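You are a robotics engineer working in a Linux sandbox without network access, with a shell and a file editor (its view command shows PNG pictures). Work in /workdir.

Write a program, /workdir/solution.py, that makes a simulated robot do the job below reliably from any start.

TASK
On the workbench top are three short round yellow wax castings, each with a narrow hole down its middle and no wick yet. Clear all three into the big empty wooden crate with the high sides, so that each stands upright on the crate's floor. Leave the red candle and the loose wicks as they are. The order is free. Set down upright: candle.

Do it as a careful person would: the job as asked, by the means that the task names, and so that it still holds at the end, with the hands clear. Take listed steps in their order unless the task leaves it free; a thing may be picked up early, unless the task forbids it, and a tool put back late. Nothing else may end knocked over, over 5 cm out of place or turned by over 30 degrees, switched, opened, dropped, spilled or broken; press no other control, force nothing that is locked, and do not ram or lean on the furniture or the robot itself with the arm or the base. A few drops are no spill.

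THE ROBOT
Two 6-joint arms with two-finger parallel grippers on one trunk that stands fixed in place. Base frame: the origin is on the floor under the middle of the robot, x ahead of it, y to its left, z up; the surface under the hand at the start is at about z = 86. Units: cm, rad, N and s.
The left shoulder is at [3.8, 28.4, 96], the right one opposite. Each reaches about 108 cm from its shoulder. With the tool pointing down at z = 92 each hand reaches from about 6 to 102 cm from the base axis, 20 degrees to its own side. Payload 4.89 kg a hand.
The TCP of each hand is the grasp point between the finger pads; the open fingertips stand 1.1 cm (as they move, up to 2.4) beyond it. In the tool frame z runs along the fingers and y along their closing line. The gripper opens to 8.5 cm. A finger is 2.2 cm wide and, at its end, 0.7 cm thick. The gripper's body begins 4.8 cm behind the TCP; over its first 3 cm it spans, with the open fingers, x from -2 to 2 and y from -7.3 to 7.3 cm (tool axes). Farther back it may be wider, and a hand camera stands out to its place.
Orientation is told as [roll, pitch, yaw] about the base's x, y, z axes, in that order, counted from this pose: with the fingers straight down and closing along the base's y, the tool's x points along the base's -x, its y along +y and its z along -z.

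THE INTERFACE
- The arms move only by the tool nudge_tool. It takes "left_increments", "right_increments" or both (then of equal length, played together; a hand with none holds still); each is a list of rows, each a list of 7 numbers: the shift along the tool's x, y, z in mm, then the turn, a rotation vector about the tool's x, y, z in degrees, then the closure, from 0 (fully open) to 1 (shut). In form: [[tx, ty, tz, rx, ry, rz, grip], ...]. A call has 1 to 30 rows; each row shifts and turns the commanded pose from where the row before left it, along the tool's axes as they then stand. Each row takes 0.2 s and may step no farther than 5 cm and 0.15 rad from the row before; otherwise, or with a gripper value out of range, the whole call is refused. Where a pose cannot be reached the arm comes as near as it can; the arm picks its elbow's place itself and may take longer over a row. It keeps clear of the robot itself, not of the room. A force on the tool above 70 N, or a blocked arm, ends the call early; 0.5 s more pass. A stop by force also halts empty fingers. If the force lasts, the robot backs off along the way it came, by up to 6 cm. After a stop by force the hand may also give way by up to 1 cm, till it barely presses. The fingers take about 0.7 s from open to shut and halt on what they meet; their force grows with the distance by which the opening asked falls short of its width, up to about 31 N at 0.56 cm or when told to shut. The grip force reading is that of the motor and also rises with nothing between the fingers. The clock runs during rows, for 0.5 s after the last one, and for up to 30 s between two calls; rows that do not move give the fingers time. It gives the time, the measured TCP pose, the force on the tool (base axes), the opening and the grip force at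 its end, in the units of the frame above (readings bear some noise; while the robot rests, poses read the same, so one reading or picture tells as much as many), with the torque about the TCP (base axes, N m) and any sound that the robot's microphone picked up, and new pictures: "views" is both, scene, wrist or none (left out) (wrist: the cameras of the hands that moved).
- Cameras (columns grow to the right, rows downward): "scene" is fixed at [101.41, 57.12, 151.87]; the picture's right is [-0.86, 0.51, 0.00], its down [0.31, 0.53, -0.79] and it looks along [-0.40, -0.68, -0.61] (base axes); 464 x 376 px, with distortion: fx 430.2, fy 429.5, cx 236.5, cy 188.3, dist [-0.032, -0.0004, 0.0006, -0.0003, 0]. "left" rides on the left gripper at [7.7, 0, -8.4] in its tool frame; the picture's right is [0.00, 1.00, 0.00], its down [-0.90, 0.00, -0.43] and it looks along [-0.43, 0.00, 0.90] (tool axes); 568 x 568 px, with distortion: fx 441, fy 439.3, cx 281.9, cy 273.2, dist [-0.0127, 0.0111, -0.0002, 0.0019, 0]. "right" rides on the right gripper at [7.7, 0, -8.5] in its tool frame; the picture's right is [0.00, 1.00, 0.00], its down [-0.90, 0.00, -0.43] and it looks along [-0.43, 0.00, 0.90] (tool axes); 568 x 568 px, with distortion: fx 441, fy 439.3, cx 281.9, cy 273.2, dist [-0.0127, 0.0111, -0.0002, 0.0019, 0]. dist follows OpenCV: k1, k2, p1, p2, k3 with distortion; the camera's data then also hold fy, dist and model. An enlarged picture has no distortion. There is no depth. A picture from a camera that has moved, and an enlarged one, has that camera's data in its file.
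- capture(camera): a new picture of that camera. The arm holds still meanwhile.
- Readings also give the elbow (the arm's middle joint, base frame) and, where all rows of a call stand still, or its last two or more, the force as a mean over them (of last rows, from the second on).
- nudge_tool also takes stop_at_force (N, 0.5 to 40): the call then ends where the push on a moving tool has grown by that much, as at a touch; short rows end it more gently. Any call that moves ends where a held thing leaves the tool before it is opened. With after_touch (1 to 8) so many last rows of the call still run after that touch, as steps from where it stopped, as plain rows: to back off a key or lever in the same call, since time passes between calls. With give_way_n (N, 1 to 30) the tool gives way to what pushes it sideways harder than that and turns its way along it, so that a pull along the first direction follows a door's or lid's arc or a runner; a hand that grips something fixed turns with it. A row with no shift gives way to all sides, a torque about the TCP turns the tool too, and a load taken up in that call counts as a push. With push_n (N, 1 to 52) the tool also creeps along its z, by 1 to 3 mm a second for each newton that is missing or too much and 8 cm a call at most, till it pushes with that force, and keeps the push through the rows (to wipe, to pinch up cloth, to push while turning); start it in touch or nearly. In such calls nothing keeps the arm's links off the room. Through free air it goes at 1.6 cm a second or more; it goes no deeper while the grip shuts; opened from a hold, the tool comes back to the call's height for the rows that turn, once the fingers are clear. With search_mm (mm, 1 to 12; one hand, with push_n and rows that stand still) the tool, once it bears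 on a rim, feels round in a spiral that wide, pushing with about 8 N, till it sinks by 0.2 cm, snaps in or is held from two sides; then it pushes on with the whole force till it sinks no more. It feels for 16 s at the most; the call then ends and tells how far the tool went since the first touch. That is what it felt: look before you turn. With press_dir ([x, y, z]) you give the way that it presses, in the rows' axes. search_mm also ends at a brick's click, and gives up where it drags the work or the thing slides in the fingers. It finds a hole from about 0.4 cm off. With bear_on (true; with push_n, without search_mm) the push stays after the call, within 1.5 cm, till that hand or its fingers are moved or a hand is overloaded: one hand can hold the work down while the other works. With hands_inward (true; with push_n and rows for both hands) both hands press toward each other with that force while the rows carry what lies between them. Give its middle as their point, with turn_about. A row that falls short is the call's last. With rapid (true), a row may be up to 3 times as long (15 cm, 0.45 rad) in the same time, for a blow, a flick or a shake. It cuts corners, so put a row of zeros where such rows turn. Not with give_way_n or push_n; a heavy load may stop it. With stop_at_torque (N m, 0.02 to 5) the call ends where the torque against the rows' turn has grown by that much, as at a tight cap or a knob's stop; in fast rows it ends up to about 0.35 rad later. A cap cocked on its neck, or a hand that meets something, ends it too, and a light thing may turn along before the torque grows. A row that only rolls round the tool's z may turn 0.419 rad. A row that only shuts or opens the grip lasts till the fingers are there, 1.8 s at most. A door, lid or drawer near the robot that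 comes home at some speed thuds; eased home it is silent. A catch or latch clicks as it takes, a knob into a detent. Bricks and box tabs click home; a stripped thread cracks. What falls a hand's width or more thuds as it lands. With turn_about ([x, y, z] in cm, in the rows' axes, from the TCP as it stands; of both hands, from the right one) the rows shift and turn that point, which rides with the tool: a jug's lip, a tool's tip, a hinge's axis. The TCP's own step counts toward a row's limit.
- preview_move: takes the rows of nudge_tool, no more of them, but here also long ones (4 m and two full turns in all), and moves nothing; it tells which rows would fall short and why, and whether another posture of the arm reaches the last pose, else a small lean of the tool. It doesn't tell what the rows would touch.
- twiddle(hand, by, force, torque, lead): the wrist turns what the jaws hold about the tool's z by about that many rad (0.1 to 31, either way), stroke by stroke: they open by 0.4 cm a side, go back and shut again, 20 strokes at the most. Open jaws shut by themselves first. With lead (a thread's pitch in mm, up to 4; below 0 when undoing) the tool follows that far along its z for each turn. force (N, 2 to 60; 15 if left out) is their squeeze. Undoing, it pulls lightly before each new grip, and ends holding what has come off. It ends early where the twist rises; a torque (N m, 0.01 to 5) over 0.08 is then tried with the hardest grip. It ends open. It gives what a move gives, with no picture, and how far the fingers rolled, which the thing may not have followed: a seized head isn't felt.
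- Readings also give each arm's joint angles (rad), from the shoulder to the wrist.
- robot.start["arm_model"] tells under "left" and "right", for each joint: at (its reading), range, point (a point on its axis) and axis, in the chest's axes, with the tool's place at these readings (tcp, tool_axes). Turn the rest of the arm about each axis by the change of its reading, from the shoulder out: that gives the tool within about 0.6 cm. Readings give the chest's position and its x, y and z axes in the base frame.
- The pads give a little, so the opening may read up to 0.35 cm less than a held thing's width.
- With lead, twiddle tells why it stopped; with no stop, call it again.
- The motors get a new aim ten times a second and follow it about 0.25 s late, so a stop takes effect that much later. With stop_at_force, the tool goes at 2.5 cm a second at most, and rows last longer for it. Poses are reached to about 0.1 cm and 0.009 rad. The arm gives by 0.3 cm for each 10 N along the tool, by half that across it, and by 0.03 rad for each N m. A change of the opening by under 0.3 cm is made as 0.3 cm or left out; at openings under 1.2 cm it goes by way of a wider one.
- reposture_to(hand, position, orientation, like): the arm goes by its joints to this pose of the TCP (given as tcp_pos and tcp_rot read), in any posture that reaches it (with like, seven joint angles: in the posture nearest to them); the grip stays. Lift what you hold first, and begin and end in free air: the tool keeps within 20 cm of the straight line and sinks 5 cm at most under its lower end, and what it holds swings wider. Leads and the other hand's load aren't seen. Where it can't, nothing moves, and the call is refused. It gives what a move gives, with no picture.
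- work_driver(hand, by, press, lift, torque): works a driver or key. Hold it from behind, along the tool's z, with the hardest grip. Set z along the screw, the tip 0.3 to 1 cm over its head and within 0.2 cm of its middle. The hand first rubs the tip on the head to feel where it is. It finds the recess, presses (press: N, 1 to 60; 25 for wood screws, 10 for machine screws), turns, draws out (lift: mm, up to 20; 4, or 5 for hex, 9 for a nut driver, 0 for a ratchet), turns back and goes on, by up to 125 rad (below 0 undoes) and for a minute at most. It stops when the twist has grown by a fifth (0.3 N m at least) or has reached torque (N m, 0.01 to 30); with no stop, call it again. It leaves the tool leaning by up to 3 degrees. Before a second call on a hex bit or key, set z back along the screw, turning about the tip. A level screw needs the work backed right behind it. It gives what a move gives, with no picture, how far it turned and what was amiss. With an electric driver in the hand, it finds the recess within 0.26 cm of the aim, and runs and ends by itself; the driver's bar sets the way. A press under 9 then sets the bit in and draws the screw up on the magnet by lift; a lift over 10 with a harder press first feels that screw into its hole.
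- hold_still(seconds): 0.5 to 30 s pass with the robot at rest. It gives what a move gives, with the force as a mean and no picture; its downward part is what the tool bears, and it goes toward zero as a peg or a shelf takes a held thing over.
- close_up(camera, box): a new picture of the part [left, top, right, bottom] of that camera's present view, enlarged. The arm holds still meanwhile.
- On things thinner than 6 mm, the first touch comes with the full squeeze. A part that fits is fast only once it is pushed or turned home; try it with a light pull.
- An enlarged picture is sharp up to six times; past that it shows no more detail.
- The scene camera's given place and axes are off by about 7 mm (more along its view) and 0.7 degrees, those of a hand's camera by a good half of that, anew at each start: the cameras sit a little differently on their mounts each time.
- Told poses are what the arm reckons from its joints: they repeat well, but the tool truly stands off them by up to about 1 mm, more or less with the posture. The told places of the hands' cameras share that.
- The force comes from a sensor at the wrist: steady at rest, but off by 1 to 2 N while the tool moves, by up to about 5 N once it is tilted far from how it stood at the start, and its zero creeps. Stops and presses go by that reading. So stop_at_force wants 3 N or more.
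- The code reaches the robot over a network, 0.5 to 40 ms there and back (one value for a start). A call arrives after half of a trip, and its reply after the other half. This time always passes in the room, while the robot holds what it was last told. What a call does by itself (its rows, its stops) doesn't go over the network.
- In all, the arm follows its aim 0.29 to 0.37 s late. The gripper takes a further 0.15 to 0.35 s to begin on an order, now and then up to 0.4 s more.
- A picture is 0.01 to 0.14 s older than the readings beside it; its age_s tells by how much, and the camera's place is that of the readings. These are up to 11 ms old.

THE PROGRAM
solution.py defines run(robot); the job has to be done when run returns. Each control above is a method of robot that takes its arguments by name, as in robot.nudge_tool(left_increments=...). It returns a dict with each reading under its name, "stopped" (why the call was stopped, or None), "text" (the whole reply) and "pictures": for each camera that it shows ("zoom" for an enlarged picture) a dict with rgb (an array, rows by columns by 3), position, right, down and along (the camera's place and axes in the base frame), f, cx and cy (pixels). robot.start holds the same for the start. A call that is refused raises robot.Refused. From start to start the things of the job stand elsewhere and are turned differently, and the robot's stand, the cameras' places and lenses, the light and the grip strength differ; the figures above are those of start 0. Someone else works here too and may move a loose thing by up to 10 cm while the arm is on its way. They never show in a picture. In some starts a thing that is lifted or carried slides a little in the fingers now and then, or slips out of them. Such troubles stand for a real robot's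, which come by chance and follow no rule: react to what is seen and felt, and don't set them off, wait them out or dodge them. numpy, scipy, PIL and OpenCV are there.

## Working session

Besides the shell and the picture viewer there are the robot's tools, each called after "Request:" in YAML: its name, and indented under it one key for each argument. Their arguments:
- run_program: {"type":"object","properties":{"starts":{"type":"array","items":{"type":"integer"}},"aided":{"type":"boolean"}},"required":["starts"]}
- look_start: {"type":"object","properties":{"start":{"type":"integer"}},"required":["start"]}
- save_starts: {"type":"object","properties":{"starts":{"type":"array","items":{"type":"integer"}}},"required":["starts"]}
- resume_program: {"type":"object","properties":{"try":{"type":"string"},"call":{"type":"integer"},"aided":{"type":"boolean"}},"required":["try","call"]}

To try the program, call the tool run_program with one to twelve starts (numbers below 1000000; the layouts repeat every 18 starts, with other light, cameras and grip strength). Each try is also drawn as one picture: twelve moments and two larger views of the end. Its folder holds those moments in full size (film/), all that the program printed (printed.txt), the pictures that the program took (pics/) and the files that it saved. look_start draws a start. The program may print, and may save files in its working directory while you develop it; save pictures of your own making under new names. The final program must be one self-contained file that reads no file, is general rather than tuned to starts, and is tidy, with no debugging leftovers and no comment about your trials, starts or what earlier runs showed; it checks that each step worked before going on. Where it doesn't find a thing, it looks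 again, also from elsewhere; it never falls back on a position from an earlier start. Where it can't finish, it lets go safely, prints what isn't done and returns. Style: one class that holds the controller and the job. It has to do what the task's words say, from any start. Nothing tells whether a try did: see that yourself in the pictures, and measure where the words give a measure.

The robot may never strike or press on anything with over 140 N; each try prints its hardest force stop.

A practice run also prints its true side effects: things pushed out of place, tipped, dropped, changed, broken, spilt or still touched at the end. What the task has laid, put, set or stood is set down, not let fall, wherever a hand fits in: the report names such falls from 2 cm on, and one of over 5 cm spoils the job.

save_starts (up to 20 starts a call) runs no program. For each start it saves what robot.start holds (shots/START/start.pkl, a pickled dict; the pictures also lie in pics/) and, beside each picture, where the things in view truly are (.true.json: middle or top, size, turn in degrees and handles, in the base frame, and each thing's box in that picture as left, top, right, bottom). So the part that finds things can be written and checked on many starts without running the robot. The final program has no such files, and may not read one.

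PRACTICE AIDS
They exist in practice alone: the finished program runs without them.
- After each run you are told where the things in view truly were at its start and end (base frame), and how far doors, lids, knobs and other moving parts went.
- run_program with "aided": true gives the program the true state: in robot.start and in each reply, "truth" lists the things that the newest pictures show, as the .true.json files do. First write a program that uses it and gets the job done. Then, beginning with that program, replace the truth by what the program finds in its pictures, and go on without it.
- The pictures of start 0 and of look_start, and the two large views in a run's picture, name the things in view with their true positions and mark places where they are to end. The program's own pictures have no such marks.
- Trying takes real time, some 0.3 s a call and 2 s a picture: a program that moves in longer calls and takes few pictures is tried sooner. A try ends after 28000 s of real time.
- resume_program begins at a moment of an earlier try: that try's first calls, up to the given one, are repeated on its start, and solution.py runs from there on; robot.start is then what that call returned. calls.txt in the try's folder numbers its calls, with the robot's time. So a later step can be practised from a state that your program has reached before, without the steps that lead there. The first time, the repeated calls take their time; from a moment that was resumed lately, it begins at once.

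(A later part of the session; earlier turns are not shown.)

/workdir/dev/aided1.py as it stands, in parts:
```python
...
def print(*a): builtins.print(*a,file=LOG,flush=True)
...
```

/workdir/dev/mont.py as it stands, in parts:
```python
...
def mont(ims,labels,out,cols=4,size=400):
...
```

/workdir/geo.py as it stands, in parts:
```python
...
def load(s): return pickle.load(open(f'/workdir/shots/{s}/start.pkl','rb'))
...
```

View /workdir/m.png

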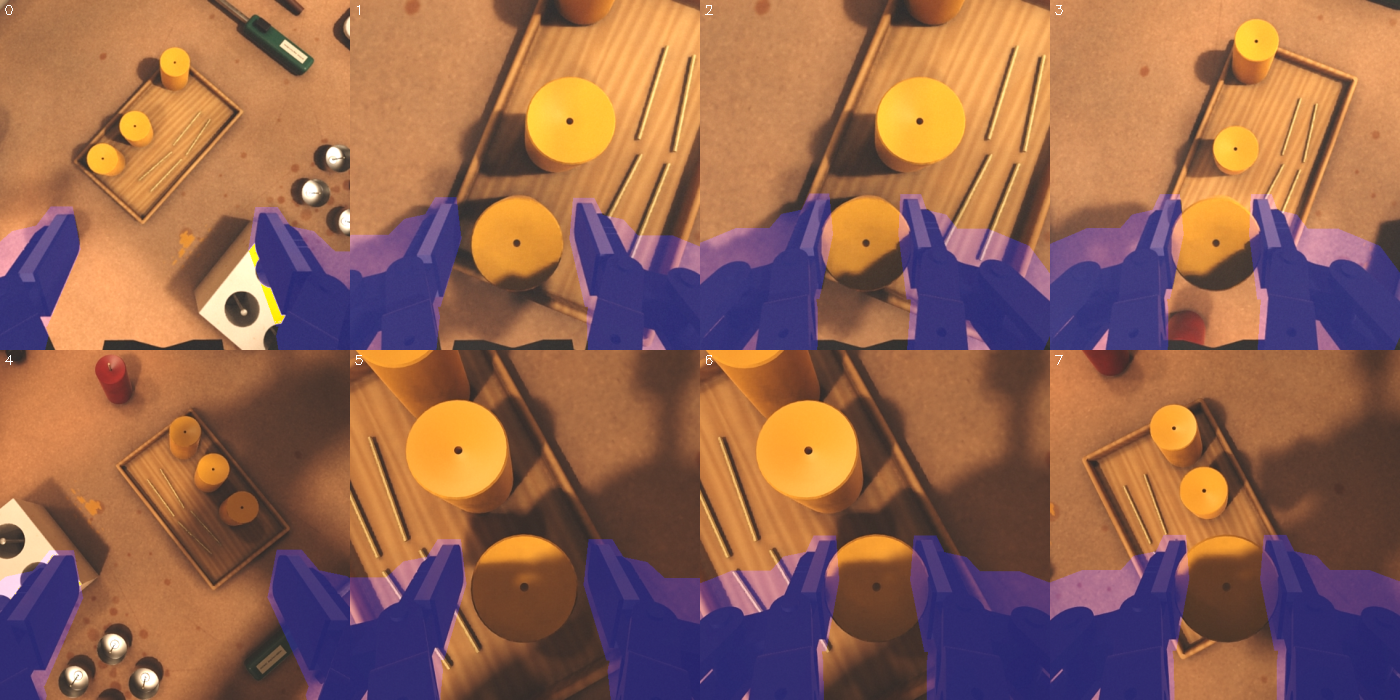

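```bash
cd /workdir; ls; ls dev runs; wc -l dev/p1.py dev/aided1.py; cat dev/p1.py
```

```text
dev
geo.py
m.png
m_left.png
m_right.png
m_scene0.png
m_scene1.png
m_shelf.png
m_shelf2.png
pics
runs
shots
solution.py
start0
summ.py
dev:
aided1.py
common.py
mont.py
p1.py
perc.py
t1.py
t2.py
t3.py

runs:
002_start0
003_start1
003_start2
003_start3
003_start4
003_start5
003_start6
004_start0
004_start10
004_start12
004_start15
004_start6
004_start7
004_start8
004_start9
005_start6
  422 dev/p1.py
  119 dev/aided1.py
  541 total
"""Clears the three yellow wax castings into the wooden crate, upright.

Lengths are in cm and angles in rad, in the base frame. A hand pose is a TCP
position, a yaw and a lean about the closing line of the fingers, which so
stays level. A positive lean brings the hand camera above the fingers.
"""
from types import SimpleNamespace

import cv2
import numpy as np
from scipy import ndimage
from scipy.spatial.transform import Rotation

UP = np.array([0.0, 0.0, 1.0])
HANDS = {"left": 1, "right": -1}

BENCH = 86.0                    # height of the bench top
CLEAR = 97.0                    # everything on the bench is lower, with room to spare
TRAVEL = 101.0                  # lowest TCP height for moves across the bench
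COUNT = 3
RADIUS, HEIGHT, DISH = 1.85, 5.15, 0.2      # a casting; its top is dished, its foot flat
CRATE = SimpleNamespace(half=np.array([16.0, 11.0]), wall=0.8, rim=7.0, floor=0.4)
TRAY = SimpleNamespace(half=np.array([10.0, 6.5]), wall=0.5, rim=1.6, floor=0.4)

OPEN = 8.5
PAD_LENGTH, PAD_HALF_WIDTH = 3.75, 1.1
CAMERA = np.array([7.7, 0.0, -8.45])        # in the tool frame
GRID_ORIGIN, GRID_SHAPE = np.array([10.0, -60.0, BENCH + 0.5]), (106, 121, 10)


class Trouble(Exception):
    """A step went wrong in a way that calls for a fresh look."""


def dot(a, b):
    return (a * b).sum(-1)


def norm(v):
    return np.linalg.norm(v, axis=-1)


def unit(v):
    return v / (norm(v)[..., None] + 1e-9)


def wrap(angle):
    return (angle + np.pi) % (2 * np.pi) - np.pi


def level(heading):
    """Level unit vectors with these headings."""
    return np.stack([np.cos(heading), np.sin(heading), np.zeros_like(heading)], -1)


def heading_of(v):
    return np.arctan2(v[..., 1], v[..., 0])


def orientation(yaw, lean):
    """Matrices whose columns are the tool's axes."""
    yaw, lean = np.broadcast_arrays(np.asarray(yaw, float), np.asarray(lean, float))
    back, cos, sin = -level(yaw), np.cos(lean)[..., None], np.sin(lean)[..., None]
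    return np.stack([cos * back + sin * UP, level(yaw + np.pi / 2), sin * back - cos * UP], -1)


def combinations(*axes):
    """Every combination of the given values, as one flat array for each axis."""
    return [grid.ravel() for grid in np.meshgrid(*axes, indexing="ij")]


def corner_distance(a, b):
    """Signed distance to the region where both a and b are negative."""
    return np.hypot(np.maximum(a, 0), np.maximum(b, 0)) + np.minimum(np.maximum(a, b), 0)


def fingertip(opening):
    """How far the fingertips stand beyond the TCP; they swing out as they close."""
    return np.sqrt(5.75 ** 2 - (opening / 2 - 0.57) ** 2) - 3.3


def half_height(axis):
    """How far a casting with this axis reaches below its middle."""
    up = np.minimum(np.abs(axis[..., 2]), 1)
    return HEIGHT / 2 * up + RADIUS * np.sqrt(1 - up ** 2)


class CastingJob:
    def __init__(self, robot):
        self.robot = robot
        self.now = dict(robot.start)
        self.random = np.random.default_rng(0)
        self.arms = {hand: self.measure_arm(robot.start, hand) for hand in HANDS}
        self.closure = {hand: 0.0 for hand in HANDS}
        self.hand = None
        self.held = None
        self.castings = []
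        self.crate = self.tray = None
        self.upset = False
        self.forget_clutter()
        self.tints, self.mounts = {}, {}
        for camera, picture in robot.start["pictures"].items():
            self.tints[camera] = self.bench_tint(picture)
            if camera in HANDS:
                self.mounts[camera] = self.calibrate(camera, picture)

    # ---------------------------------------------------------------- pictures

    def climb(self, score, start, spread, rounds=10, tries=48):
        """Maximises a score, given for rows of parameters, by a narrowing random search."""
        best, spread = np.array(start, float), np.array(spread, float)
        for _ in range(rounds):
            trial = best + spread * self.random.standard_normal((tries, len(best)))
            trial[0] = best
            elite = trial[np.argsort(-score(trial))[:tries // 8]]
            best, spread = elite.mean(0), 0.5 * (spread + elite.std(0))
        return best, float(score(best[None])[0])

    @staticmethod
    def channels(picture, black=None, blur=1.3):
        """Red, green and blue with the camera's black level taken off, and that level."""
        light = (cv2.GaussianBlur(picture["rgb"].astype(np.float32), (0, 0), blur) / 255) ** 2.2
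        if black is None:
            black = np.percentile(light[::3, ::3].reshape(-1, 3), 1, axis=0)
        return *np.moveaxis(np.maximum(light - 0.9 * black, 1e-4) ** (1 / 2.2), -1, 0), black

    def bench_tint(self, picture):
        """Gains for green and blue that give the bench its usual colour."""
        red, green, blue, _ = self.channels(picture)
        bench = (blue < 0.62 * red) & (green > 0.5 * red) & (red > 0.25)
        if bench.mean() < 0.1:
            return 1.0, 1.0
        return 0.645 / np.median((green / red)[bench]), 0.375 / np.median((blue / red)[bench])

    def calibrate(self, hand, picture):
        """The hand camera's offset from its told place (tool axes), from the pads it sees."""
        red, _, blue, _ = self.channels(picture)
        view = SimpleNamespace(**picture, maps=np.clip(red - blue, 0, 0.25).astype(np.float32))
        opening = self.now[hand + "_opening"]
        inner, tip = opening / 2, fingertip(opening)
        edges = []
        for side, t in zip(*combinations([1, -1], np.linspace(0, 1, 8))):
            edges += [[1.0, side * (inner + 0.2 + 0.35 * t), tip, 0.7, 0, 0.7]] * 2
            edges += [[0.7 - 1.3 * t, side * inner, tip, 0, -0.7 * side, 0.7],
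                      [-1.1, side * inner, tip - 0.6 - 2.6 * t, -0.5, -0.85 * side, 0],
                      [1.1, side * (inner + 0.72), tip - 0.4 - 0.9 * t, 0.3, 0.95 * side, 0]]
        position, axes = self.tool(hand)
        edges = np.array(edges)
        points, outward = position + edges[:, :3] @ axes.T, edges[:, 3:] @ axes.T

        def contrast(offsets, gaps):
            at = points - (offsets @ axes.T)[:, None]
            steps = [self.sample(view, at + gap * outward) - self.sample(view, at - gap * outward)
                     for gap in gaps]
            return np.tanh(np.array(steps) / 0.15).mean((0, 2))

        coarse = np.stack(combinations(*[np.linspace(-1.2, 1.2, 13)] * 3), -1)
        start = coarse[contrast(coarse, (0.1, 0.2)).argmax()]
        offset, fit = self.climb(lambda x: contrast(x, (0.04, 0.1)), start, [0.15] * 3, 14)
        return offset if fit > 0.3 else np.zeros(3)

    def develop(self, camera, picture, black=None, blur=1.3):
        """A view: the camera's data, and maps of waxiness, brightness and what isn't hidden.

        Waxiness is the lack of blue, which hardly changes with shading: about 0.62
        for the bench, 0.73 for wood, 0.87 for the wax and less for anything else.
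        """
        view = SimpleNamespace(**{"fy": picture["f"], "dist": np.zeros(5), **picture})
        view.camera = camera
        red, green, blue, view.black = self.channels(picture, black, blur)
        green_gain, blue_gain = self.tints[camera]
        green = green_gain * green / red
        warm = np.clip(np.minimum(green - 0.42, 0.9 - green) / 0.06, 0, 1)
        waxiness = 0.4 + warm * np.clip(0.6 - blue_gain * blue / red, 0, 1)
        shown = np.ones(red.shape, np.uint8)
        if camera in HANDS:
            position, axes = self.tool(camera)
            view.position = view.position + axes @ self.mounts[camera]
            for part in self.finger_parts(self.now[camera + "_opening"]):
                pixels = np.stack(self.project(view, position + part @ axes.T), -1)
                cv2.fillConvexPoly(shown, cv2.convexHull(pixels.astype(np.int32)), 0)
        view.maps = np.dstack([waxiness, np.log(red + 0.05), shown]).astype(np.float32)
        return view

    @staticmethod
    def finger_parts(opening):
        """Corners (tool frame) of convex parts that cover what a hand camera sees of its hand."""
        inner, tip = opening / 2, fingertip(opening)
        outlines = [(1.25, [(-0.1, 0.1), (0.9, 0.1), (1.0, -3.9), (-0.1, -3.9)]),
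                    (1.3, [(0.5, -1.2), (1.7, -1.7), (2.1, -3.6), (0.3, -3.9)]),
                    (2.1, [(0.1, -3.7), (2.6, -3.7), (3.6, -4.6), (3.6, -6.5), (-0.4, -6.5)])]
        parts = [np.array([[x, side * (inner + y), tip + z] for y, z in outline for x in (-half, half)])
                 for half, outline in outlines for side in (1, -1)]
        return parts + [np.stack(combinations([-3.8, 0], [-6, 6], [-5.9, -9]), -1)]

    @staticmethod
    def project(view, points):
        ray = points - view.position
        depth = np.maximum(ray @ view.along, 1e-3)
        x, y = (np.clip(ray @ axis / depth, -3, 3) for axis in (view.right, view.down))
        k1, k2, p1, p2, _ = view.dist
        r2 = np.minimum(x * x + y * y, 1.0)
        scale = 1 + k1 * r2 + k2 * r2 * r2
        return (view.f * (x * scale + 2 * p1 * x * y + p2 * (r2 + 2 * x * x)) + view.cx,
                view.fy * (y * scale + p1 * (r2 + 2 * y * y) + 2 * p2 * x * y) + view.cy)

    def sample(self, view, points):
        """The view's maps where a 2-D array of points appears; zero outside the picture."""
        column, row = (c.astype(np.float32) for c in self.project(view, points))
        values = cv2.remap(view.maps, column, row, cv2.INTER_LINEAR)
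        return np.moveaxis(values, -1, 0) if values.ndim == 3 else values

    def across(self, view, points, step):
        """Waxiness inside and outside an edge, its step in brightness, and whether it shows."""
        inside, outside = self.sample(view, points - step), self.sample(view, points + step)
        edge = np.tanh(np.abs(inside[1] - outside[1]) / 0.25)
        return inside[0], outside[0], edge, (inside[2] > 0.99) & (outside[2] > 0.99)

    # ---------------------------------------------------------------- castings

    @staticmethod
    def outline(eye, middles, axes):
        """Edge points of castings, their outward normals as seen from the eye, and the
        length that each stands for on the silhouette and on a rim inside it."""
        middles, axes = middles[:, None], axes[:, None]
        sideways = unit(np.cross(axes, eye - middles) + 1e-6)
        facing = np.cross(sideways, axes)
        angles = (np.arange(28)[:, None] + 0.5) * 2 * np.pi / 28
        ring = np.cos(angles) * facing + np.sin(angles) * sideways
        pieces = []
        for end in (axes, -axes):
            points = middles + HEIGHT / 2 * end + RADIUS * ring
            sight = unit(eye - points)
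            normals = np.cross(np.cross(axes, ring), sight)
            length = norm(normals) * RADIUS * 2 * np.pi / 28
            face, flank = dot(end, sight) > 0, dot(ring, sight) > 0
            normals = unit(normals) * np.sign(dot(normals, ring + end))[..., None]
            pieces.append((points, normals, length * (face != flank), length * (face & flank)))
        cos = np.minimum(RADIUS / (dot(facing, eye - middles) + 1e-9), 1)[..., None]
        for side in (sideways, -sideways):
            normals = cos * facing + np.sqrt(1 - cos ** 2) * side
            points = middles + RADIUS * normals + (np.arange(10)[:, None] - 4.5) * HEIGHT / 10 * axes
            length = norm(np.cross(axes, unit(eye - points))) * HEIGHT / 10 * (cos[..., 0] < 1)
            pieces.append((points, np.broadcast_to(normals, points.shape), length, 0 * length))
        return [np.concatenate(piece, 1) for piece in zip(*pieces)]

    def casting_match(self, view, middles, axes, slack=0.0):
        """How well castings in these poses fit the view: about 1 at best."""
        points, normals, silhouette, rim = self.outline(view.position, middles, axes)
        pixel = norm(middles - view.position)[:, None, None] / view.f
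        total = 0
        for gap in (2 * pixel + slack / 2, 4 * pixel + slack):
            inside, outside, edge, shown = self.across(view, points, gap * normals)
            colour = np.tanh((inside - np.maximum(outside, 0.6)) / 0.12)
            colour *= np.clip((inside - 0.7) / 0.08, 0, 1)
            gain = (shown * (silhouette * colour + 0.2 * (silhouette + rim) * edge)).sum(1)
            total += gain / np.maximum((shown * silhouette).sum(1), 0.6 * silhouette.sum(1))
        return total / 2

    def visible_share(self, view, casting):
        points, _, silhouette, _ = self.outline(view.position, casting.middle[None], casting.axis[None])
        return float((self.sample(view, points)[2] * silhouette).sum() / silhouette.sum())

    def fit_free(self, views, middle, axis, shift, turn, slack=0.0):
        """Refines a casting's middle and axis; returns them and the match."""
        def match(x):
            return np.mean([self.casting_match(v, x[:, :3], unit(x[:, 3:]), slack) for v in views], 0)

        best, fit = self.climb(match, [*middle, *axis], [shift] * 3 + [turn] * 3, 14, 64)
        return best[:3], unit(best[3:]), fit

    def fit_resting(self, view, seed):
        """The standing or lying casting that best fits the view near a seed on the bench."""
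        def poses(x, lying):
            axes = level(x[:, 2]) if lying else np.tile(UP, (len(x), 1))
            middles = np.c_[x[:, :2], self.floor(x[:, :2]) + half_height(axes)]
            return middles, axes

        fits = []
        for lying in (False, True):
            steps = np.linspace(-1.2, 1.2, 5)
            turns = np.arange(0, np.pi, np.pi / 10) if lying else [0.0]
            coarse = np.stack(combinations(seed[0] + steps, seed[1] + steps, turns), -1)
            start = coarse[self.casting_match(view, *poses(coarse, lying), 0.4).argmax()]
            best, fit = self.climb(lambda x: self.casting_match(view, *poses(x, lying), 0.05),
                                   start, [0.3, 0.3, 0.15], 7, 32)
            fits.append((fit - 0.05 * lying, *(p[0] for p in poses(best[None], lying))))
        fit, middle, axis = max(fits, key=lambda f: f[0])
        return SimpleNamespace(middle=middle, axis=axis, fit=fit)

    def wax_spots(self, view):
        """Places on the bench where the view shows a blob of wax colour, the plainest first."""
        x, y = np.meshgrid(np.arange(10, 116, 0.25), np.arange(-60, 61, 0.25), indexing="ij")
        waxiness, _, shown = self.sample(view, np.stack([x, y, np.full_like(x, BENCH + 3)], -1))
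        wax = np.clip((waxiness - 0.72) / 0.12, 0, 1) * shown
        blob = ndimage.gaussian_filter(wax, 4)
        strength = blob - ndimage.gaussian_filter(wax, 14)
        peaks = (blob == ndimage.maximum_filter(blob, 13)) & (blob > 0.4) & (strength > 0.15)
        return np.c_[x[peaks], y[peaks]][np.argsort(-strength[peaks])[:8]]

    def find_castings(self, view):
        found = [self.fit_resting(view, seed) for seed in self.wax_spots(view)]
        kept = []
        for casting in sorted(found, key=lambda c: -c.fit):
            if casting.fit > 0.5 and all(norm(casting.middle - k.middle) > 3.2 for k in kept):
                kept.append(casting)
        return kept

    # ------------------------------------------------------------ crate and tray

    def box_match(self, view, shape, poses, gaps):
        """How well open wooden boxes at rows of (x, y, yaw) fit, and the share that shows."""
        along = (np.arange(14) - 6.5) / 7.5
        local = np.array([[*(shape.half * (normal + t * np.array(normal[::-1]))), *normal]
                          for normal in ((1, 0), (-1, 0), (0, 1), (0, -1)) for t in along])
        axes = np.stack([level(poses[:, 2]), level(poses[:, 2] + np.pi / 2)], 1)
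        rim = np.c_[poses[:, :2], np.full(len(poses), BENCH + shape.rim)][:, None] + local[:, :2] @ axes
        normals = local[:, 2:] @ axes
        silhouette = rim - shape.rim * UP * (dot(view.position - rim, normals) > 0)[..., None]
        total = 0
        for gap in gaps:
            inside, outside, _, shown = self.across(view, silhouette, gap * normals)
            gain = np.tanh((inside - np.maximum(outside, 0.6)) / 0.06)
            for edge in (rim, rim - shape.wall * normals):
                gain += 0.3 * self.across(view, edge, min(gap, shape.wall / 2) * normals)[2]
            total += (gain * shown).sum(1) / np.maximum(shown.sum(1), 0.3 * len(local))
        return total / len(gaps), shown.mean(1)

    def fit_box(self, view, shape, start, shift):
        pose, fit = self.climb(lambda x: self.box_match(view, shape, x, (0.2, 0.4))[0],
                               start, [shift, shift, shift / 15], 10, 32)
        share = float(self.box_match(view, shape, pose[None], (0.3,))[1][0])
        return SimpleNamespace(shape=shape, pose=pose, fit=fit, share=share)

    def find_box(self, view, shape):
        """The box of this shape that the view shows, or None."""
        x, y = np.meshgrid(np.arange(15, 110, 1.5), np.arange(-50, 51, 1.5), indexing="ij")
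        waxiness, _, shown = self.sample(view, np.stack([x, y, np.full_like(x, BENCH + shape.rim)], -1))
        wood = ndimage.uniform_filter((waxiness > 0.66) * shown, 5) > 0.5
        spot, yaw = combinations(np.arange(wood.sum()), np.radians(np.arange(0, 180, 6)))
        if not len(spot):
            return None
        coarse = np.c_[x[wood][spot], y[wood][spot], yaw]
        scores = []
        for chunk in np.array_split(coarse, len(coarse) // 4000 + 1):
            fit, share = self.box_match(view, shape, chunk, (1.0,))
            scores.append(fit * np.minimum(share + 0.3, 1))
        starts = coarse[np.argsort(-np.concatenate(scores))[:4]]
        box = max((self.fit_box(view, shape, start, 0.7) for start in starts), key=lambda b: b.fit)
        return box if box.fit > 0.75 and box.share > 0.55 else None

    @staticmethod
    def outside(box, points):
        """Signed level distance of points from the outer faces of a box."""
        offset = points[..., :2] - box.pose[:2]
        along, across = level(box.pose[2])[:2], level(box.pose[2] + np.pi / 2)[:2]
        return corner_distance(np.abs(offset @ along) - box.shape.half[0],
                               np.abs(offset @ across) - box.shape.half[1])

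    def floor(self, points):
        """Height of the surface that a thing rests on at these places."""
        height = np.full(points.shape[:-1], BENCH)
        for box in filter(None, (self.crate, self.tray)):
            height[self.outside(box, points) < 0] = BENCH + box.shape.floor
        return height

    # ------------------------------------------------------------------- clutter

    def forget_clutter(self):
        self.solid, self.empty = np.zeros(GRID_SHAPE, bool), np.zeros(GRID_SHAPE, bool)
        self.clutter = np.full(GRID_SHAPE, 20.0)

    def carve(self, view):
        """Updates the distance to the other things on the bench: they may fill
        every cell through which no view has shown bench, wood or wax."""
        margin = 5 if view.camera in HANDS else 11
        foreign = ((view.maps[..., 0] < 0.53) & (view.maps[..., 2] > 0)).astype(np.uint8)
        foreign = cv2.morphologyEx(foreign, cv2.MORPH_OPEN, np.ones((4, 4)))
        plain = cv2.erode(1 - foreign, np.ones((margin, margin))) * view.maps[..., 2]
        marks = SimpleNamespace(**{**vars(view), "maps": np.dstack([foreign, plain]).astype(np.float32)})
        cells = GRID_ORIGIN + np.moveaxis(np.indices(GRID_SHAPE), 0, -1)
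        foreign, plain = self.sample(marks, cells.reshape(GRID_SHAPE[0], -1, 3)).reshape(2, *GRID_SHAPE)
        self.empty |= plain > 0.9
        if view.camera in HANDS:
            self.solid |= foreign > 0.5
        filled = np.logical_or.accumulate((self.solid & ~self.empty)[..., ::-1], 2)[..., ::-1]
        if filled.any():
            self.clutter = ndimage.distance_transform_edt(~filled) - 0.7

    def room(self, points, ignore=None):
        """Distance from points to the nearest thing on the bench, but for one casting."""
        cells = np.moveaxis(points - GRID_ORIGIN, -1, 0)
        above = np.maximum(cells[2] - GRID_SHAPE[2] + 1, 0)
        room = np.hypot(np.maximum(ndimage.map_coordinates(self.clutter, cells, order=1, mode="nearest"), 0), above)
        for box in filter(None, (self.crate, self.tray)):
            wall = np.abs(self.outside(box, points) + box.shape.wall / 2) - box.shape.wall / 2
            room = np.minimum(room, corner_distance(wall, points[..., 2] - BENCH - box.shape.rim))
        for casting in self.castings:
            if casting is not ignore:
                offset = points - casting.middle
                room = np.minimum(room, corner_distance(np.abs(offset @ casting.axis) - HEIGHT / 2,
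                                                        norm(np.cross(offset, casting.axis)) - RADIUS))
        return room

    # ---------------------------------------------------------------- kinematics

    @staticmethod
    def measure_arm(start, hand):
        """The lengths of an arm, from its model."""
        model = start["arm_model"][hand]
        point, axis = np.array(model["point"]), np.array(model["axis"])
        upper, fore = (norm(np.cross(point[b] - point[a], axis[1])) for a, b in ((1, 3), (3, 4)))
        return SimpleNamespace(base=point[0] + start["chest position"], reach=upper + fore,
                               offset=(point[5] - point[0]) @ axis[1],
                               link=abs((point[6] - point[5]) @ axis[5]),
                               tool=(model["tcp"] - point[5]) @ np.array(model["tool_axes"])[:, 2],
                               roll=model["range"][6][1])

    def tool(self, hand):
        """The measured TCP position and tool axes."""
        turn = Rotation.from_euler("xyz", self.now[hand + "_tcp_rot"]).as_matrix()
        return np.array(self.now[hand + "_tcp_pos"]), turn @ orientation(0, 0)
```

```bash
cd /workdir; cat dev/aided1.py; cat dev/common.py dev/t3.py dev/mont.py
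```

```text
import numpy as np, pickle, builtins
LOG=open('log.txt','w')
def print(*a): builtins.print(*a,file=LOG,flush=True)
from scipy.spatial.transform import Rotation as Rot
R0=np.diag([-1.,1,-1]); UP=np.array([0,0,1.])
def rot(yaw,lean): return Rot.from_euler('xyz',[0,lean,yaw]).as_matrix()@R0
def wrap(a): return (a+np.pi)%(2*np.pi)-np.pi
D=np.radians
class J:
    def __init__(s,robot):
        s.r=robot; s.now=dict(robot.start); s.grip={'left':0.,'right':0.}; s.log=[]
    def pose(s,h):
        return np.array(s.now[h+'_tcp_pos']),Rot.from_euler('xyz',s.now[h+'_tcp_rot']).as_matrix()@R0
    def kin(s,h,pos,R):
        sg=1 if h=='left' else -1
        B=np.array([6,42*sg,96.]); W=pos-24.2*R[:,2]-B
        az=np.arctan2(W[1],W[0])+sg*np.arcsin(13.4/np.hypot(W[0],W[1]))
        n=np.array([-np.sin(az),np.cos(az),0]); a=np.cross(R[:,2],n); a/=np.linalg.norm(a)
        w1=W-10*a; w1-=n*(w1@n)
        roll=np.arctan2(np.cross(-a,R[:,0])@-R[:,2],-a@R[:,0])
        return np.linalg.norm(w1),roll,az
    def yaw(s,h,pos,R):
        _,roll,az=s.kin(h,pos,R); y=np.arctan2(-R[0,1],R[1,1])
        return az+roll+wrap(y-az-roll)
    def rows(s,h,pos,yaw,lean,step=4.,n=None):
        p0,Ra=s.pose(h); y0=s.yaw(h,p0,Ra); l0=np.arctan2(Ra[2,0],-Ra[2,2]); y1=s.yaw(h,pos,rot(yaw,lean))
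        n=n or int(max(1,np.ceil(np.linalg.norm(pos-p0)/step),np.ceil(np.hypot(y1-y0,lean-l0)/0.135)))
        out=[];p,R=p0,Ra
        for i in range(1,n+1):
            t=i/n; q=p0+(pos-p0)*t; Q=rot(y0+(y1-y0)*t,l0+(lean-l0)*t)
            out.append([*(10*R.T@(q-p)),*np.degrees(Rot.from_matrix(R.T@Q).as_rotvec()),s.grip[h]]); p,R=q,Q
        return [[float(x) for x in r] for r in out]
    def go(s,h,pos,yaw,lean,step=4.,**kw):
        pos=np.array(pos,float); rows=s.rows(h,pos,yaw,lean,step)
        for i in range(0,len(rows),30):
            r=s.r.nudge_tool(**{h+'_increments':rows[i:i+30]},**kw); s.now.update(r)
        p,R=s.pose(h)
        print(h,'go',pos.round(1),round(np.degrees(yaw)),round(np.degrees(lean)),'err',(p-pos).round(2),round(np.degrees(Rot.from_matrix(R.T@rot(yaw,lean)).magnitude()),2),'kin',np.round(s.kin(h,p,R),2),'q7',s.now[h+'_joint angles'][6],'F',s.now[h+'_contact_force'],'op',s.now[h+'_opening'],s.now[h+'_gripper_force'],r['stopped'],'t',s.now['clock'],r.get('sound'))
    def jaws(s,h,w):
        s.grip[h]=float(np.clip(1-w/8.5,0,1))
        r=s.r.nudge_tool(**{h+'_increments':[[0,0,0,0,0,0,s.grip[h]]]}); s.now.update(r)
        print('jaws',w,s.now[h+'_opening'],s.now[h+'_gripper_force'],s.now[h+'_contact_force'],r['stopped'],s.now['clock'])
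    def look(s,cam,tag):
        r=s.r.capture(camera=cam); s.now.update(r)
        s.log.append(dict(tag=tag,cam=cam,pic=r['pictures'][cam],truth=r.get('truth'),read={k:v for k,v in s.now.items() if k.startswith(('left','right'))}))
        c=[t for t in r['truth'] if t['name']=='unwicked candle']
        print('look',tag,[(t['centre'],t['tilt']) for t in c],[(t.get('top'),t['yaw']) for t in r['truth'] if t['name']=='wax crate' and 'top' in t])
        return r['truth']
    def handpts(s,w):
        y=w/2; tip=np.sqrt(5.75**2-(y-0.57)**2)-3.3; P=[]
        for dy,dz,hx,r in [(.38,.35,.75,.4),(.38,1.1,.75,.4),(.45,1.9,.75,.45),(.6,2.7,.8,.6),(.9,3.6,.7,.8),(1.6,4.5,.7,.8),(2.5,5.1,.7,.7)]:
            P+=[[x,sg*(y+dy),tip-dz,r] for x in(-hx,0,hx) for sg in(1,-1)]
        return np.array(P)
    def clear(s,pos,R,w,others):
        H=s.handpts(w); P=pos+H[:,:3]@R.T; m=9
        for c in others:
            d=P-c; a=np.abs(d[:,2])-2.6; b=np.hypot(d[:,0],d[:,1])-1.85
            m=min(m,(np.hypot(np.maximum(a,0),np.maximum(b,0))+np.minimum(np.maximum(a,b),0)-H[:,3]).min())
        return m
    def grippos(s,c,R): 
        p=np.array(c)-0.42*R[:,2]; p[2]=c[2]-1+2.3*-R[2,2]+1.1*abs(R[2,0]); return p
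    def plan(s,c,others,pref):
        best=None
        for h in('left','right'):
            for lean in D([30,36,42]):
                for yaw in D(np.arange(0,360,10)):
                    R=rot(yaw,lean); g=s.grippos(c,R)
                    k=[s.kin(h,p,R) for p in(g,g+4*UP,g-12*R[:,2])]
                    if max(x[0] for x in k)>80.3 or max(abs(x[1]) for x in k)>2.85 or len({np.sign(x[1]) for x in k})>1 or k[0][1]*(1 if h=='left' else -1)<1.5: continue
                    cl=min(s.clear(g-t*R[:,2],R,5.8,others) for t in(0,1,2,3,4))
                    sc=min(cl,1.3)-2*(lean-D(30))-.3*(h!=pref)-.02*max(0,k[0][0]-74)-.1*abs(abs(k[0][1])-2.4)
                    if best is None or sc>best[0]: best=(sc,h,yaw,lean,cl)
        print('plan',best); return best[1:4]
    def run(s):
        T=s.r.start['truth']
        cands=lambda T:[np.array(t['centre']) for t in T if t['name']=='unwicked candle']
        crate=lambda T:[t for t in T if t['name']=='wax crate' and 'top' in t][0]
        cs=sorted(cands(T),key=lambda c:c[1])
        h='left' if cs[1][1]>0 else 'right'; o='right' if h=='left' else 'left'; sg=1 if h=='left' else -1
        s.go(o,[42,-sg*45,118],0,0)
        s.go(h,[42,0,128],sg*D(90),D(25)); T=s.look(h,'crate'); s.look('scene','scene')
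        s.go(h,[cs[1][0]-10,cs[1][1]+sg*5,112],sg*D(130),D(30)); T=s.look(h,'survey')
        for n in range(9):
            cr=crate(T); cs=cands(T); todo=[c for c in cs if np.abs(c-cr['top'])[:2].max()>15]
            if not todo: break
            c=max(todo,key=lambda c:sg*c[1]); others=[x for x in cs if x is not c]
            if [t for t in T if t['name']=='unwicked candle' and t['tilt']>10]: print('TOPPLED'); break
            h2,yaw,lean=s.plan(c,others,h)
            if h2!=h:
                s.go(h,[42,sg*45,118],sg*D(90),D(25)); h=h2; sg=-sg
            R=rot(yaw,lean); s.jaws(h,5.8); near=lambda T,c:min(cands(T),key=lambda x:np.linalg.norm(x-c))
            s.go(h,s.grippos(c,R)-13*R[:,2],yaw,lean); T=s.look(h,'hover')
            if np.linalg.norm(near(T,c)-c)>.5: print('MOVED at hover'); continue
            g=s.grippos(c,R)
            s.go(h,g-5*R[:,2],yaw,lean); T=s.look(h,'pre')
            if np.linalg.norm(near(T,c)-c)>.5: print('MOVED at pre'); s.go(h,g-13*R[:,2],yaw,lean); continue
            s.go(h,g,yaw,lean,1.,stop_at_force=6); T=s.look(h,'around')
            if np.linalg.norm(near(T,c)-c)>.5: print('MOVED at around'); s.go(h,g-13*R[:,2],yaw,lean); continue
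            s.jaws(h,0); s.look(h,'gripped')
            def held(tag):
                T=s.look(h,tag); p,_=s.pose(h); print('HOLD',tag,(near(T,p)-p-(c-g)).round(1),s.now[h+'_opening'],s.now[h+'_gripper_force']); return T
            s.go(h,g+[-1,0,11],yaw,lean,3); T=held('high')
            if s.now[h+'_opening']>3 and (near(T,s.pose(h)[0])-s.pose(h)[0]-(c-g))[2]<-1:
                s.go(h,g+[0,0,4.5],yaw,lean,2); s.go(h,g-[0,0,1.],yaw,lean,.3,stop_at_force=4); s.jaws(h,5.8); s.go(h,g-13*R[:,2],yaw,lean); T=s.look(h,'regrip'); continue
            cr=crate(T); k=3-len(todo)
            a=D(cr['yaw']); ax=np.array([np.cos(a),np.sin(a),0]); ax*=-sg*np.sign(ax[1]+1e-9)
            t=np.array(cr['top'])+ax*(1-k)*8+[0,0,4.1]; y2=sg*D(90)
            if s.now[h+'_opening']>3: s.go(h,t+[0,0,11],y2,lean); T=held('over')
            if np.linalg.norm(np.array(crate(T)['top'])-cr['top'])>.5: print('CRATE MOVED'); t=t+crate(T)['top']-cr['top']; s.go(h,t+[0,0,11],y2,lean)
            if s.now[h+'_opening']>3: s.go(h,t+[0,0,4.5],y2,lean,2); T=held('low')
            if s.now[h+'_opening']>3: s.go(h,t-[0,0,1.],y2,lean,.3,stop_at_force=4); T=s.look(h,'down')
            if s.now[h+'_opening']<3: print('LOST')
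            s.jaws(h,5.8); p,R=s.pose(h)
            s.go(h,p+10*UP,s.yaw(h,p,R),lean); T=s.look(h,'placed')
        s.go(h,[42,0,128],sg*D(90),D(25)); T=s.look(h,'end'); s.look('scene','scene_end')
def run(robot):
    j=J(robot)
    try: j.run()
    finally: pickle.dump(j.log,open('log.pkl','wb'))
import pickle,glob,cv2,numpy as np,sys
sys.path.insert(0,'/workdir/dev'); sys.path.insert(0,'/workdir')
from mont import mont
def proj(p,P):
    P=np.asarray(P,float)-p['position']
    zz=P@p['along'];x=P@p['right']/zz;y=P@p['down']/zz
    k1,k2,p1,p2,k3=p['dist'];r2=x*x+y*y;f=1+k1*r2+k2*r2*r2
    return np.stack([p['f']*(x*f+2*p1*x*y+p2*(r2+2*x*x))+p['cx'],p['fy']*(y*f+p1*(r2+2*y*y)+2*p2*x*y)+p['cy']],-1)
def logs(pat='00[2-4]_*'):
    for d in sorted(glob.glob('/workdir/runs/'+pat)):
        if d.endswith('003_start5'): continue
        yield d.split('/')[-1],pickle.load(open(d+'/log.pkl','rb'))
def cands(e): return [t for t in e['truth'] if t['name']=='unwicked candle']
def crate(e):
    c=[t for t in e['truth'] if t['name']=='wax crate' and 'top' in t]
    return c[0] if c else None
from common import *
import time
from types import SimpleNamespace as NS
from p1 import *
def job(n):
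    st=int(n.split('start')[1]); S=pickle.load(open(f'/workdir/shots/{st}/start.pkl','rb')); return CastingJob(NS(start=S))
def setcrate(j,e):
    c=crate(e)
    if c: j.crate=NS(shape=CRATE,pose=np.array([*c['top'][:2],np.radians(c['yaw'])]))
if __name__=='__main__':
  ims=[]
  for n,L in logs():
    j=job(n); out=[]
    for tag in('survey','hover','pre','around','placed'):
        E=[]
        for e in L:
            if e['tag']!=tag: continue
            j.now.update(e['read']); h=e['cam']; v=j.develop(h,e['pic']); tcp,R=j.tool(h)
            c=min([np.array(t['centre']) for t in cands(e) if t['tilt']<10],key=lambda c:np.linalg.norm(c-tcp-[0,0,-1]-({'hover':13,'pre':5}.get(tag,0))*R[:,2]))-[0,0,.025]
            x,sc=j.climb(lambda x:j.casting_match(v,x,np.tile(UP,(len(x),1))),c,[.2,.2,.3],12)
            E.append([(x-c)@v.right,(x-c)@v.down,(x-c)@v.along,sc])
        out.append('%5.2f %5.2f %5.2f|%.2f'%(*np.mean(E,0)[:3],np.min(E,0)[3]))
    print(n[4:].ljust(8),'  '.join(out))
    if n in('004_start9','004_start12'):
        for tag in('survey','around','gripped','high'):
            e=[e for e in L if e['tag']==tag][0]; j.now.update(e['read']); v=j.develop(e['cam'],e['pic']); im=np.clip(v.rgb*1.5,0,255).astype('u1'); im[...,2][v.maps[...,2]<.5]+=70; ims.append(im)
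  mont(ims,range(8),'/workdir/m.png',4,350)
import sys,pickle,cv2,numpy as np
def mont(ims,labels,out,cols=4,size=400):
    rows=(len(ims)+cols-1)//cols
    M=np.zeros((rows*size,cols*size,3),np.uint8)
    for i,(im,l) in enumerate(zip(ims,labels)):
        if im.ndim==2: im=np.dstack([im]*3)
        k=size/max(im.shape[:2]); t=cv2.resize(np.ascontiguousarray(im),None,fx=k,fy=k,interpolation=cv2.INTER_AREA if k<1 else cv2.INTER_CUBIC)[:size,:size].copy()
        cv2.putText(t,str(l),(4,14),0,.45,(255,255,255),1)
        M[i//cols*size:i//cols*size+t.shape[0],i%cols*size:i%cols*size+t.shape[1]]=t
    cv2.imwrite(out,M[...,::-1])
if __name__=='__main__':
    L=pickle.load(open(sys.argv[1]+'/log.pkl','rb'))
    idx=[int(x) for x in sys.argv[2].split(',')]
    mont([L[i]['pic']['rgb'] for i in idx],[f"{i} {L[i]['tag']}" for i in idx],'/workdir/m.png')
```

```bash
cd /workdir; python3 - <<'E'
import sys; sys.path.insert(0,'dev')
from common import *
L=pickle.load(open('runs/004_start9/log.pkl','rb'))
print([(i,e['tag']) for i,e in enumerate(L)])
idx=[0,1,2,3,5,6,8,len(L)-2]
mont([L[i]['pic']['rgb'] for i in idx],[f"{i} {L[i]['tag']}" for i in idx],'m.png',4,400)
import json
for t in L[1]['truth']: print({k:v for k,v in t.items() if k!='box'})
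S=pickle.load(open('shots/0/start.pkl','rb')); print(S.keys()); print(S['arm_model']['left']); print({k:(v if k!='rgb' else v.shape) for k,v in S['pictures']['left'].items()})
E
```

```text
[(0, 'crate'), (1, 'scene'), (2, 'survey'), (3, 'hover'), (4, 'pre'), (5, 'around'), (6, 'gripped'), (7, 'high'), (8, 'over'), (9, 'low'), (10, 'down'), (11, 'placed'), (12, 'hover'), (13, 'pre'), (14, 'around'), (15, 'gripped'), (16, 'high'), (17, 'over'), (18, 'low'), (19, 'down'), (20, 'placed'), (21, 'hover'), (22, 'pre'), (23, 'around'), (24, 'gripped'), (25, 'high'), (26, 'over'), (27, 'low'), (28, 'down'), (29, 'placed'), (30, 'end'), (31, 'scene_end')]
{'name': 'unwicked candle', 'centre': [81.8, -2.0, 89.0], 'size': [3.7, 3.7, 5.2], 'yaw': -90.0, 'tilt': 0, 'foot_top_z': [86.4, 91.5]}
{'name': 'wax crate', 'top': [32.6, -4.2, 86.3], 'size': [30.4, 20.4], 'yaw': 90.0}
{'name': 'unwicked candle', 'centre': [81.4, -7.6, 89.0], 'size': [3.7, 3.7, 5.2], 'yaw': -59.0, 'tilt': 0, 'foot_top_z': [86.4, 91.5]}
{'name': 'unwicked candle', 'centre': [81.0, -13.2, 89.0], 'size': [3.7, 3.7, 5.2], 'yaw': -28.0, 'tilt': 0, 'foot_top_z': [86.4, 91.5]}
{'name': 'enamel saucepan', 'centre': [60.6, 44.5, 90.4], 'size': [28.3, 16.8, 8.7], 'yaw': 52.0, 'tilt': 0, 'foot_top_z': [86.0, 94.7], 'handles': [[65.7, 51.0, 93.6]]}
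{'name': 'nail', 'centre': [52.7, 0.8, 90.2], 'size': [0.7, 0.7, 7.0], 'yaw': -90.0, 'tilt': 0, 'foot_top_z': [86.7, 93.7]}
{'name': 'nail', 'centre': [52.7, -4.8, 90.2], 'size': [0.7, 0.7, 7.0], 'yaw': -90.0, 'tilt': 0, 'foot_top_z': [86.7, 93.7]}
{'name': 'nail', 'centre': [58.3, 0.8, 90.2], 'size': [0.7, 0.7, 7.0], 'yaw': -90.0, 'tilt': 0, 'foot_top_z': [86.7, 93.7]}
{'name': 'wax crate', 'centre': [32.6, -4.2, 89.5], 'size': [32.0, 22.0, 7.0], 'yaw': 90.0, 'tilt': 0, 'foot_top_z': [86.0, 93.0]}
{'name': 'nail', 'centre': [58.3, -4.8, 90.2], 'size': [0.7, 0.7, 7.0], 'yaw': -90.0, 'tilt': 0, 'foot_top_z': [86.7, 93.7]}
{'name': 'silicone candle mould', 'centre': [55.5, -2.0, 89.4], 'size': [12.5, 12.5, 6.8], 'yaw': -90.0, 'tilt': 0, 'foot_top_z': [86.0, 92.8]}
{'name': 'first mould cavity', 'centre': [52.7, 0.8, 87.1], 'moves': 'slides', 'axis': [0.0, 0.0, 1.0], 'now': -0.0, 'shut_open': [0.0, 0.0]}
{'name': 'second mould cavity', 'centre': [52.7, -4.8, 87.1], 'moves': 'slides', 'axis': [0.0, 0.0, 1.0], 'now': -0.0, 'shut_open': [0.0, 0.0]}
{'name': 'third mould cavity', 'centre': [58.3, 0.8, 87.1], 'moves': 'slides', 'axis': [0.0, 0.0, 1.0], 'now': -0.0, 'shut_open': [0.0, 0.0]}
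{'name': 'fourth mould cavity', 'centre': [58.3, -4.8, 87.1], 'moves': 'slides', 'axis': [0.0, 0.0, 1.0], 'now': -0.0, 'shut_open': [0.0, 0.0]}
dict_keys(['stopped', 'text', 'clock', 'left_tcp_pos', 'left_tcp_rot', 'left_contact_force', 'left_ft_torque', 'left_opening', 'left_gripper_force', 'left_joint angles', 'left_elbow', 'right_tcp_pos', 'right_tcp_rot', 'right_contact_force', 'right_ft_torque', 'right_opening', 'right_gripper_force', 'right_joint angles', 'right_elbow', 'chest position', 'chest axes', 'pictures', 'arm_model'])
{'at': [0.15691, -0.01204, 0.0, 1.50919, 1.49749, 1.57062, 0.15656], 'range': [[-2.96706, 2.96706], [-1.65806, 1.95477], [0.0, 0.0], [0.03491, 2.86234], [-1.15192, 4.76475], [-2.96706, 2.96706], [-3.05433, 3.05433]], 'point': [[6.0, 42.0, 0.0], [3.84, 28.37, 0.0], [3.84, 28.37, 0.0], [5.39, 41.39, 42.5], [44.0, 35.28, 45.38], [42.02, 22.73, 45.38], [51.9, 21.17, 35.38]], 'axis': [[0.0, 0.0, -1.0], [0.1563, 0.9877, 0.0], [0.0, 0.0, 0.0], [0.1563, 0.9877, 0.0], [-0.1563, -0.9877, 0.0], [0.9877, -0.1563, 0.0003], [-0.0003, 0.0002, 1.0]], 'slides': [False, False, False, False, False, False, False], 'tcp': [51.9, 21.16, 21.18], 'tool_axes': [[-1.0, 0.0005, -0.0003], [0.0005, 1.0, -0.0002], [0.0003, -0.0002, -1.0]]}
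{'position': array([ 44.17,  21.19, 125.66]), 'right': array([0.0024, 1.    , 0.0015]), 'down': array([ 0.902 , -0.0029,  0.4319]), 'along': array([ 4.319e-01,  4.000e-04, -9.020e-01]), 'f': 441.0, 'cx': 281.9, 'cy': 273.2, 'fy': 439.3, 'dist': array([-0.0127,  0.0111, -0.0002,  0.0019,  0.    ]), 'model': 'radial', 'age_s': 0.052, 'rgb': (568, 568, 3)}
```

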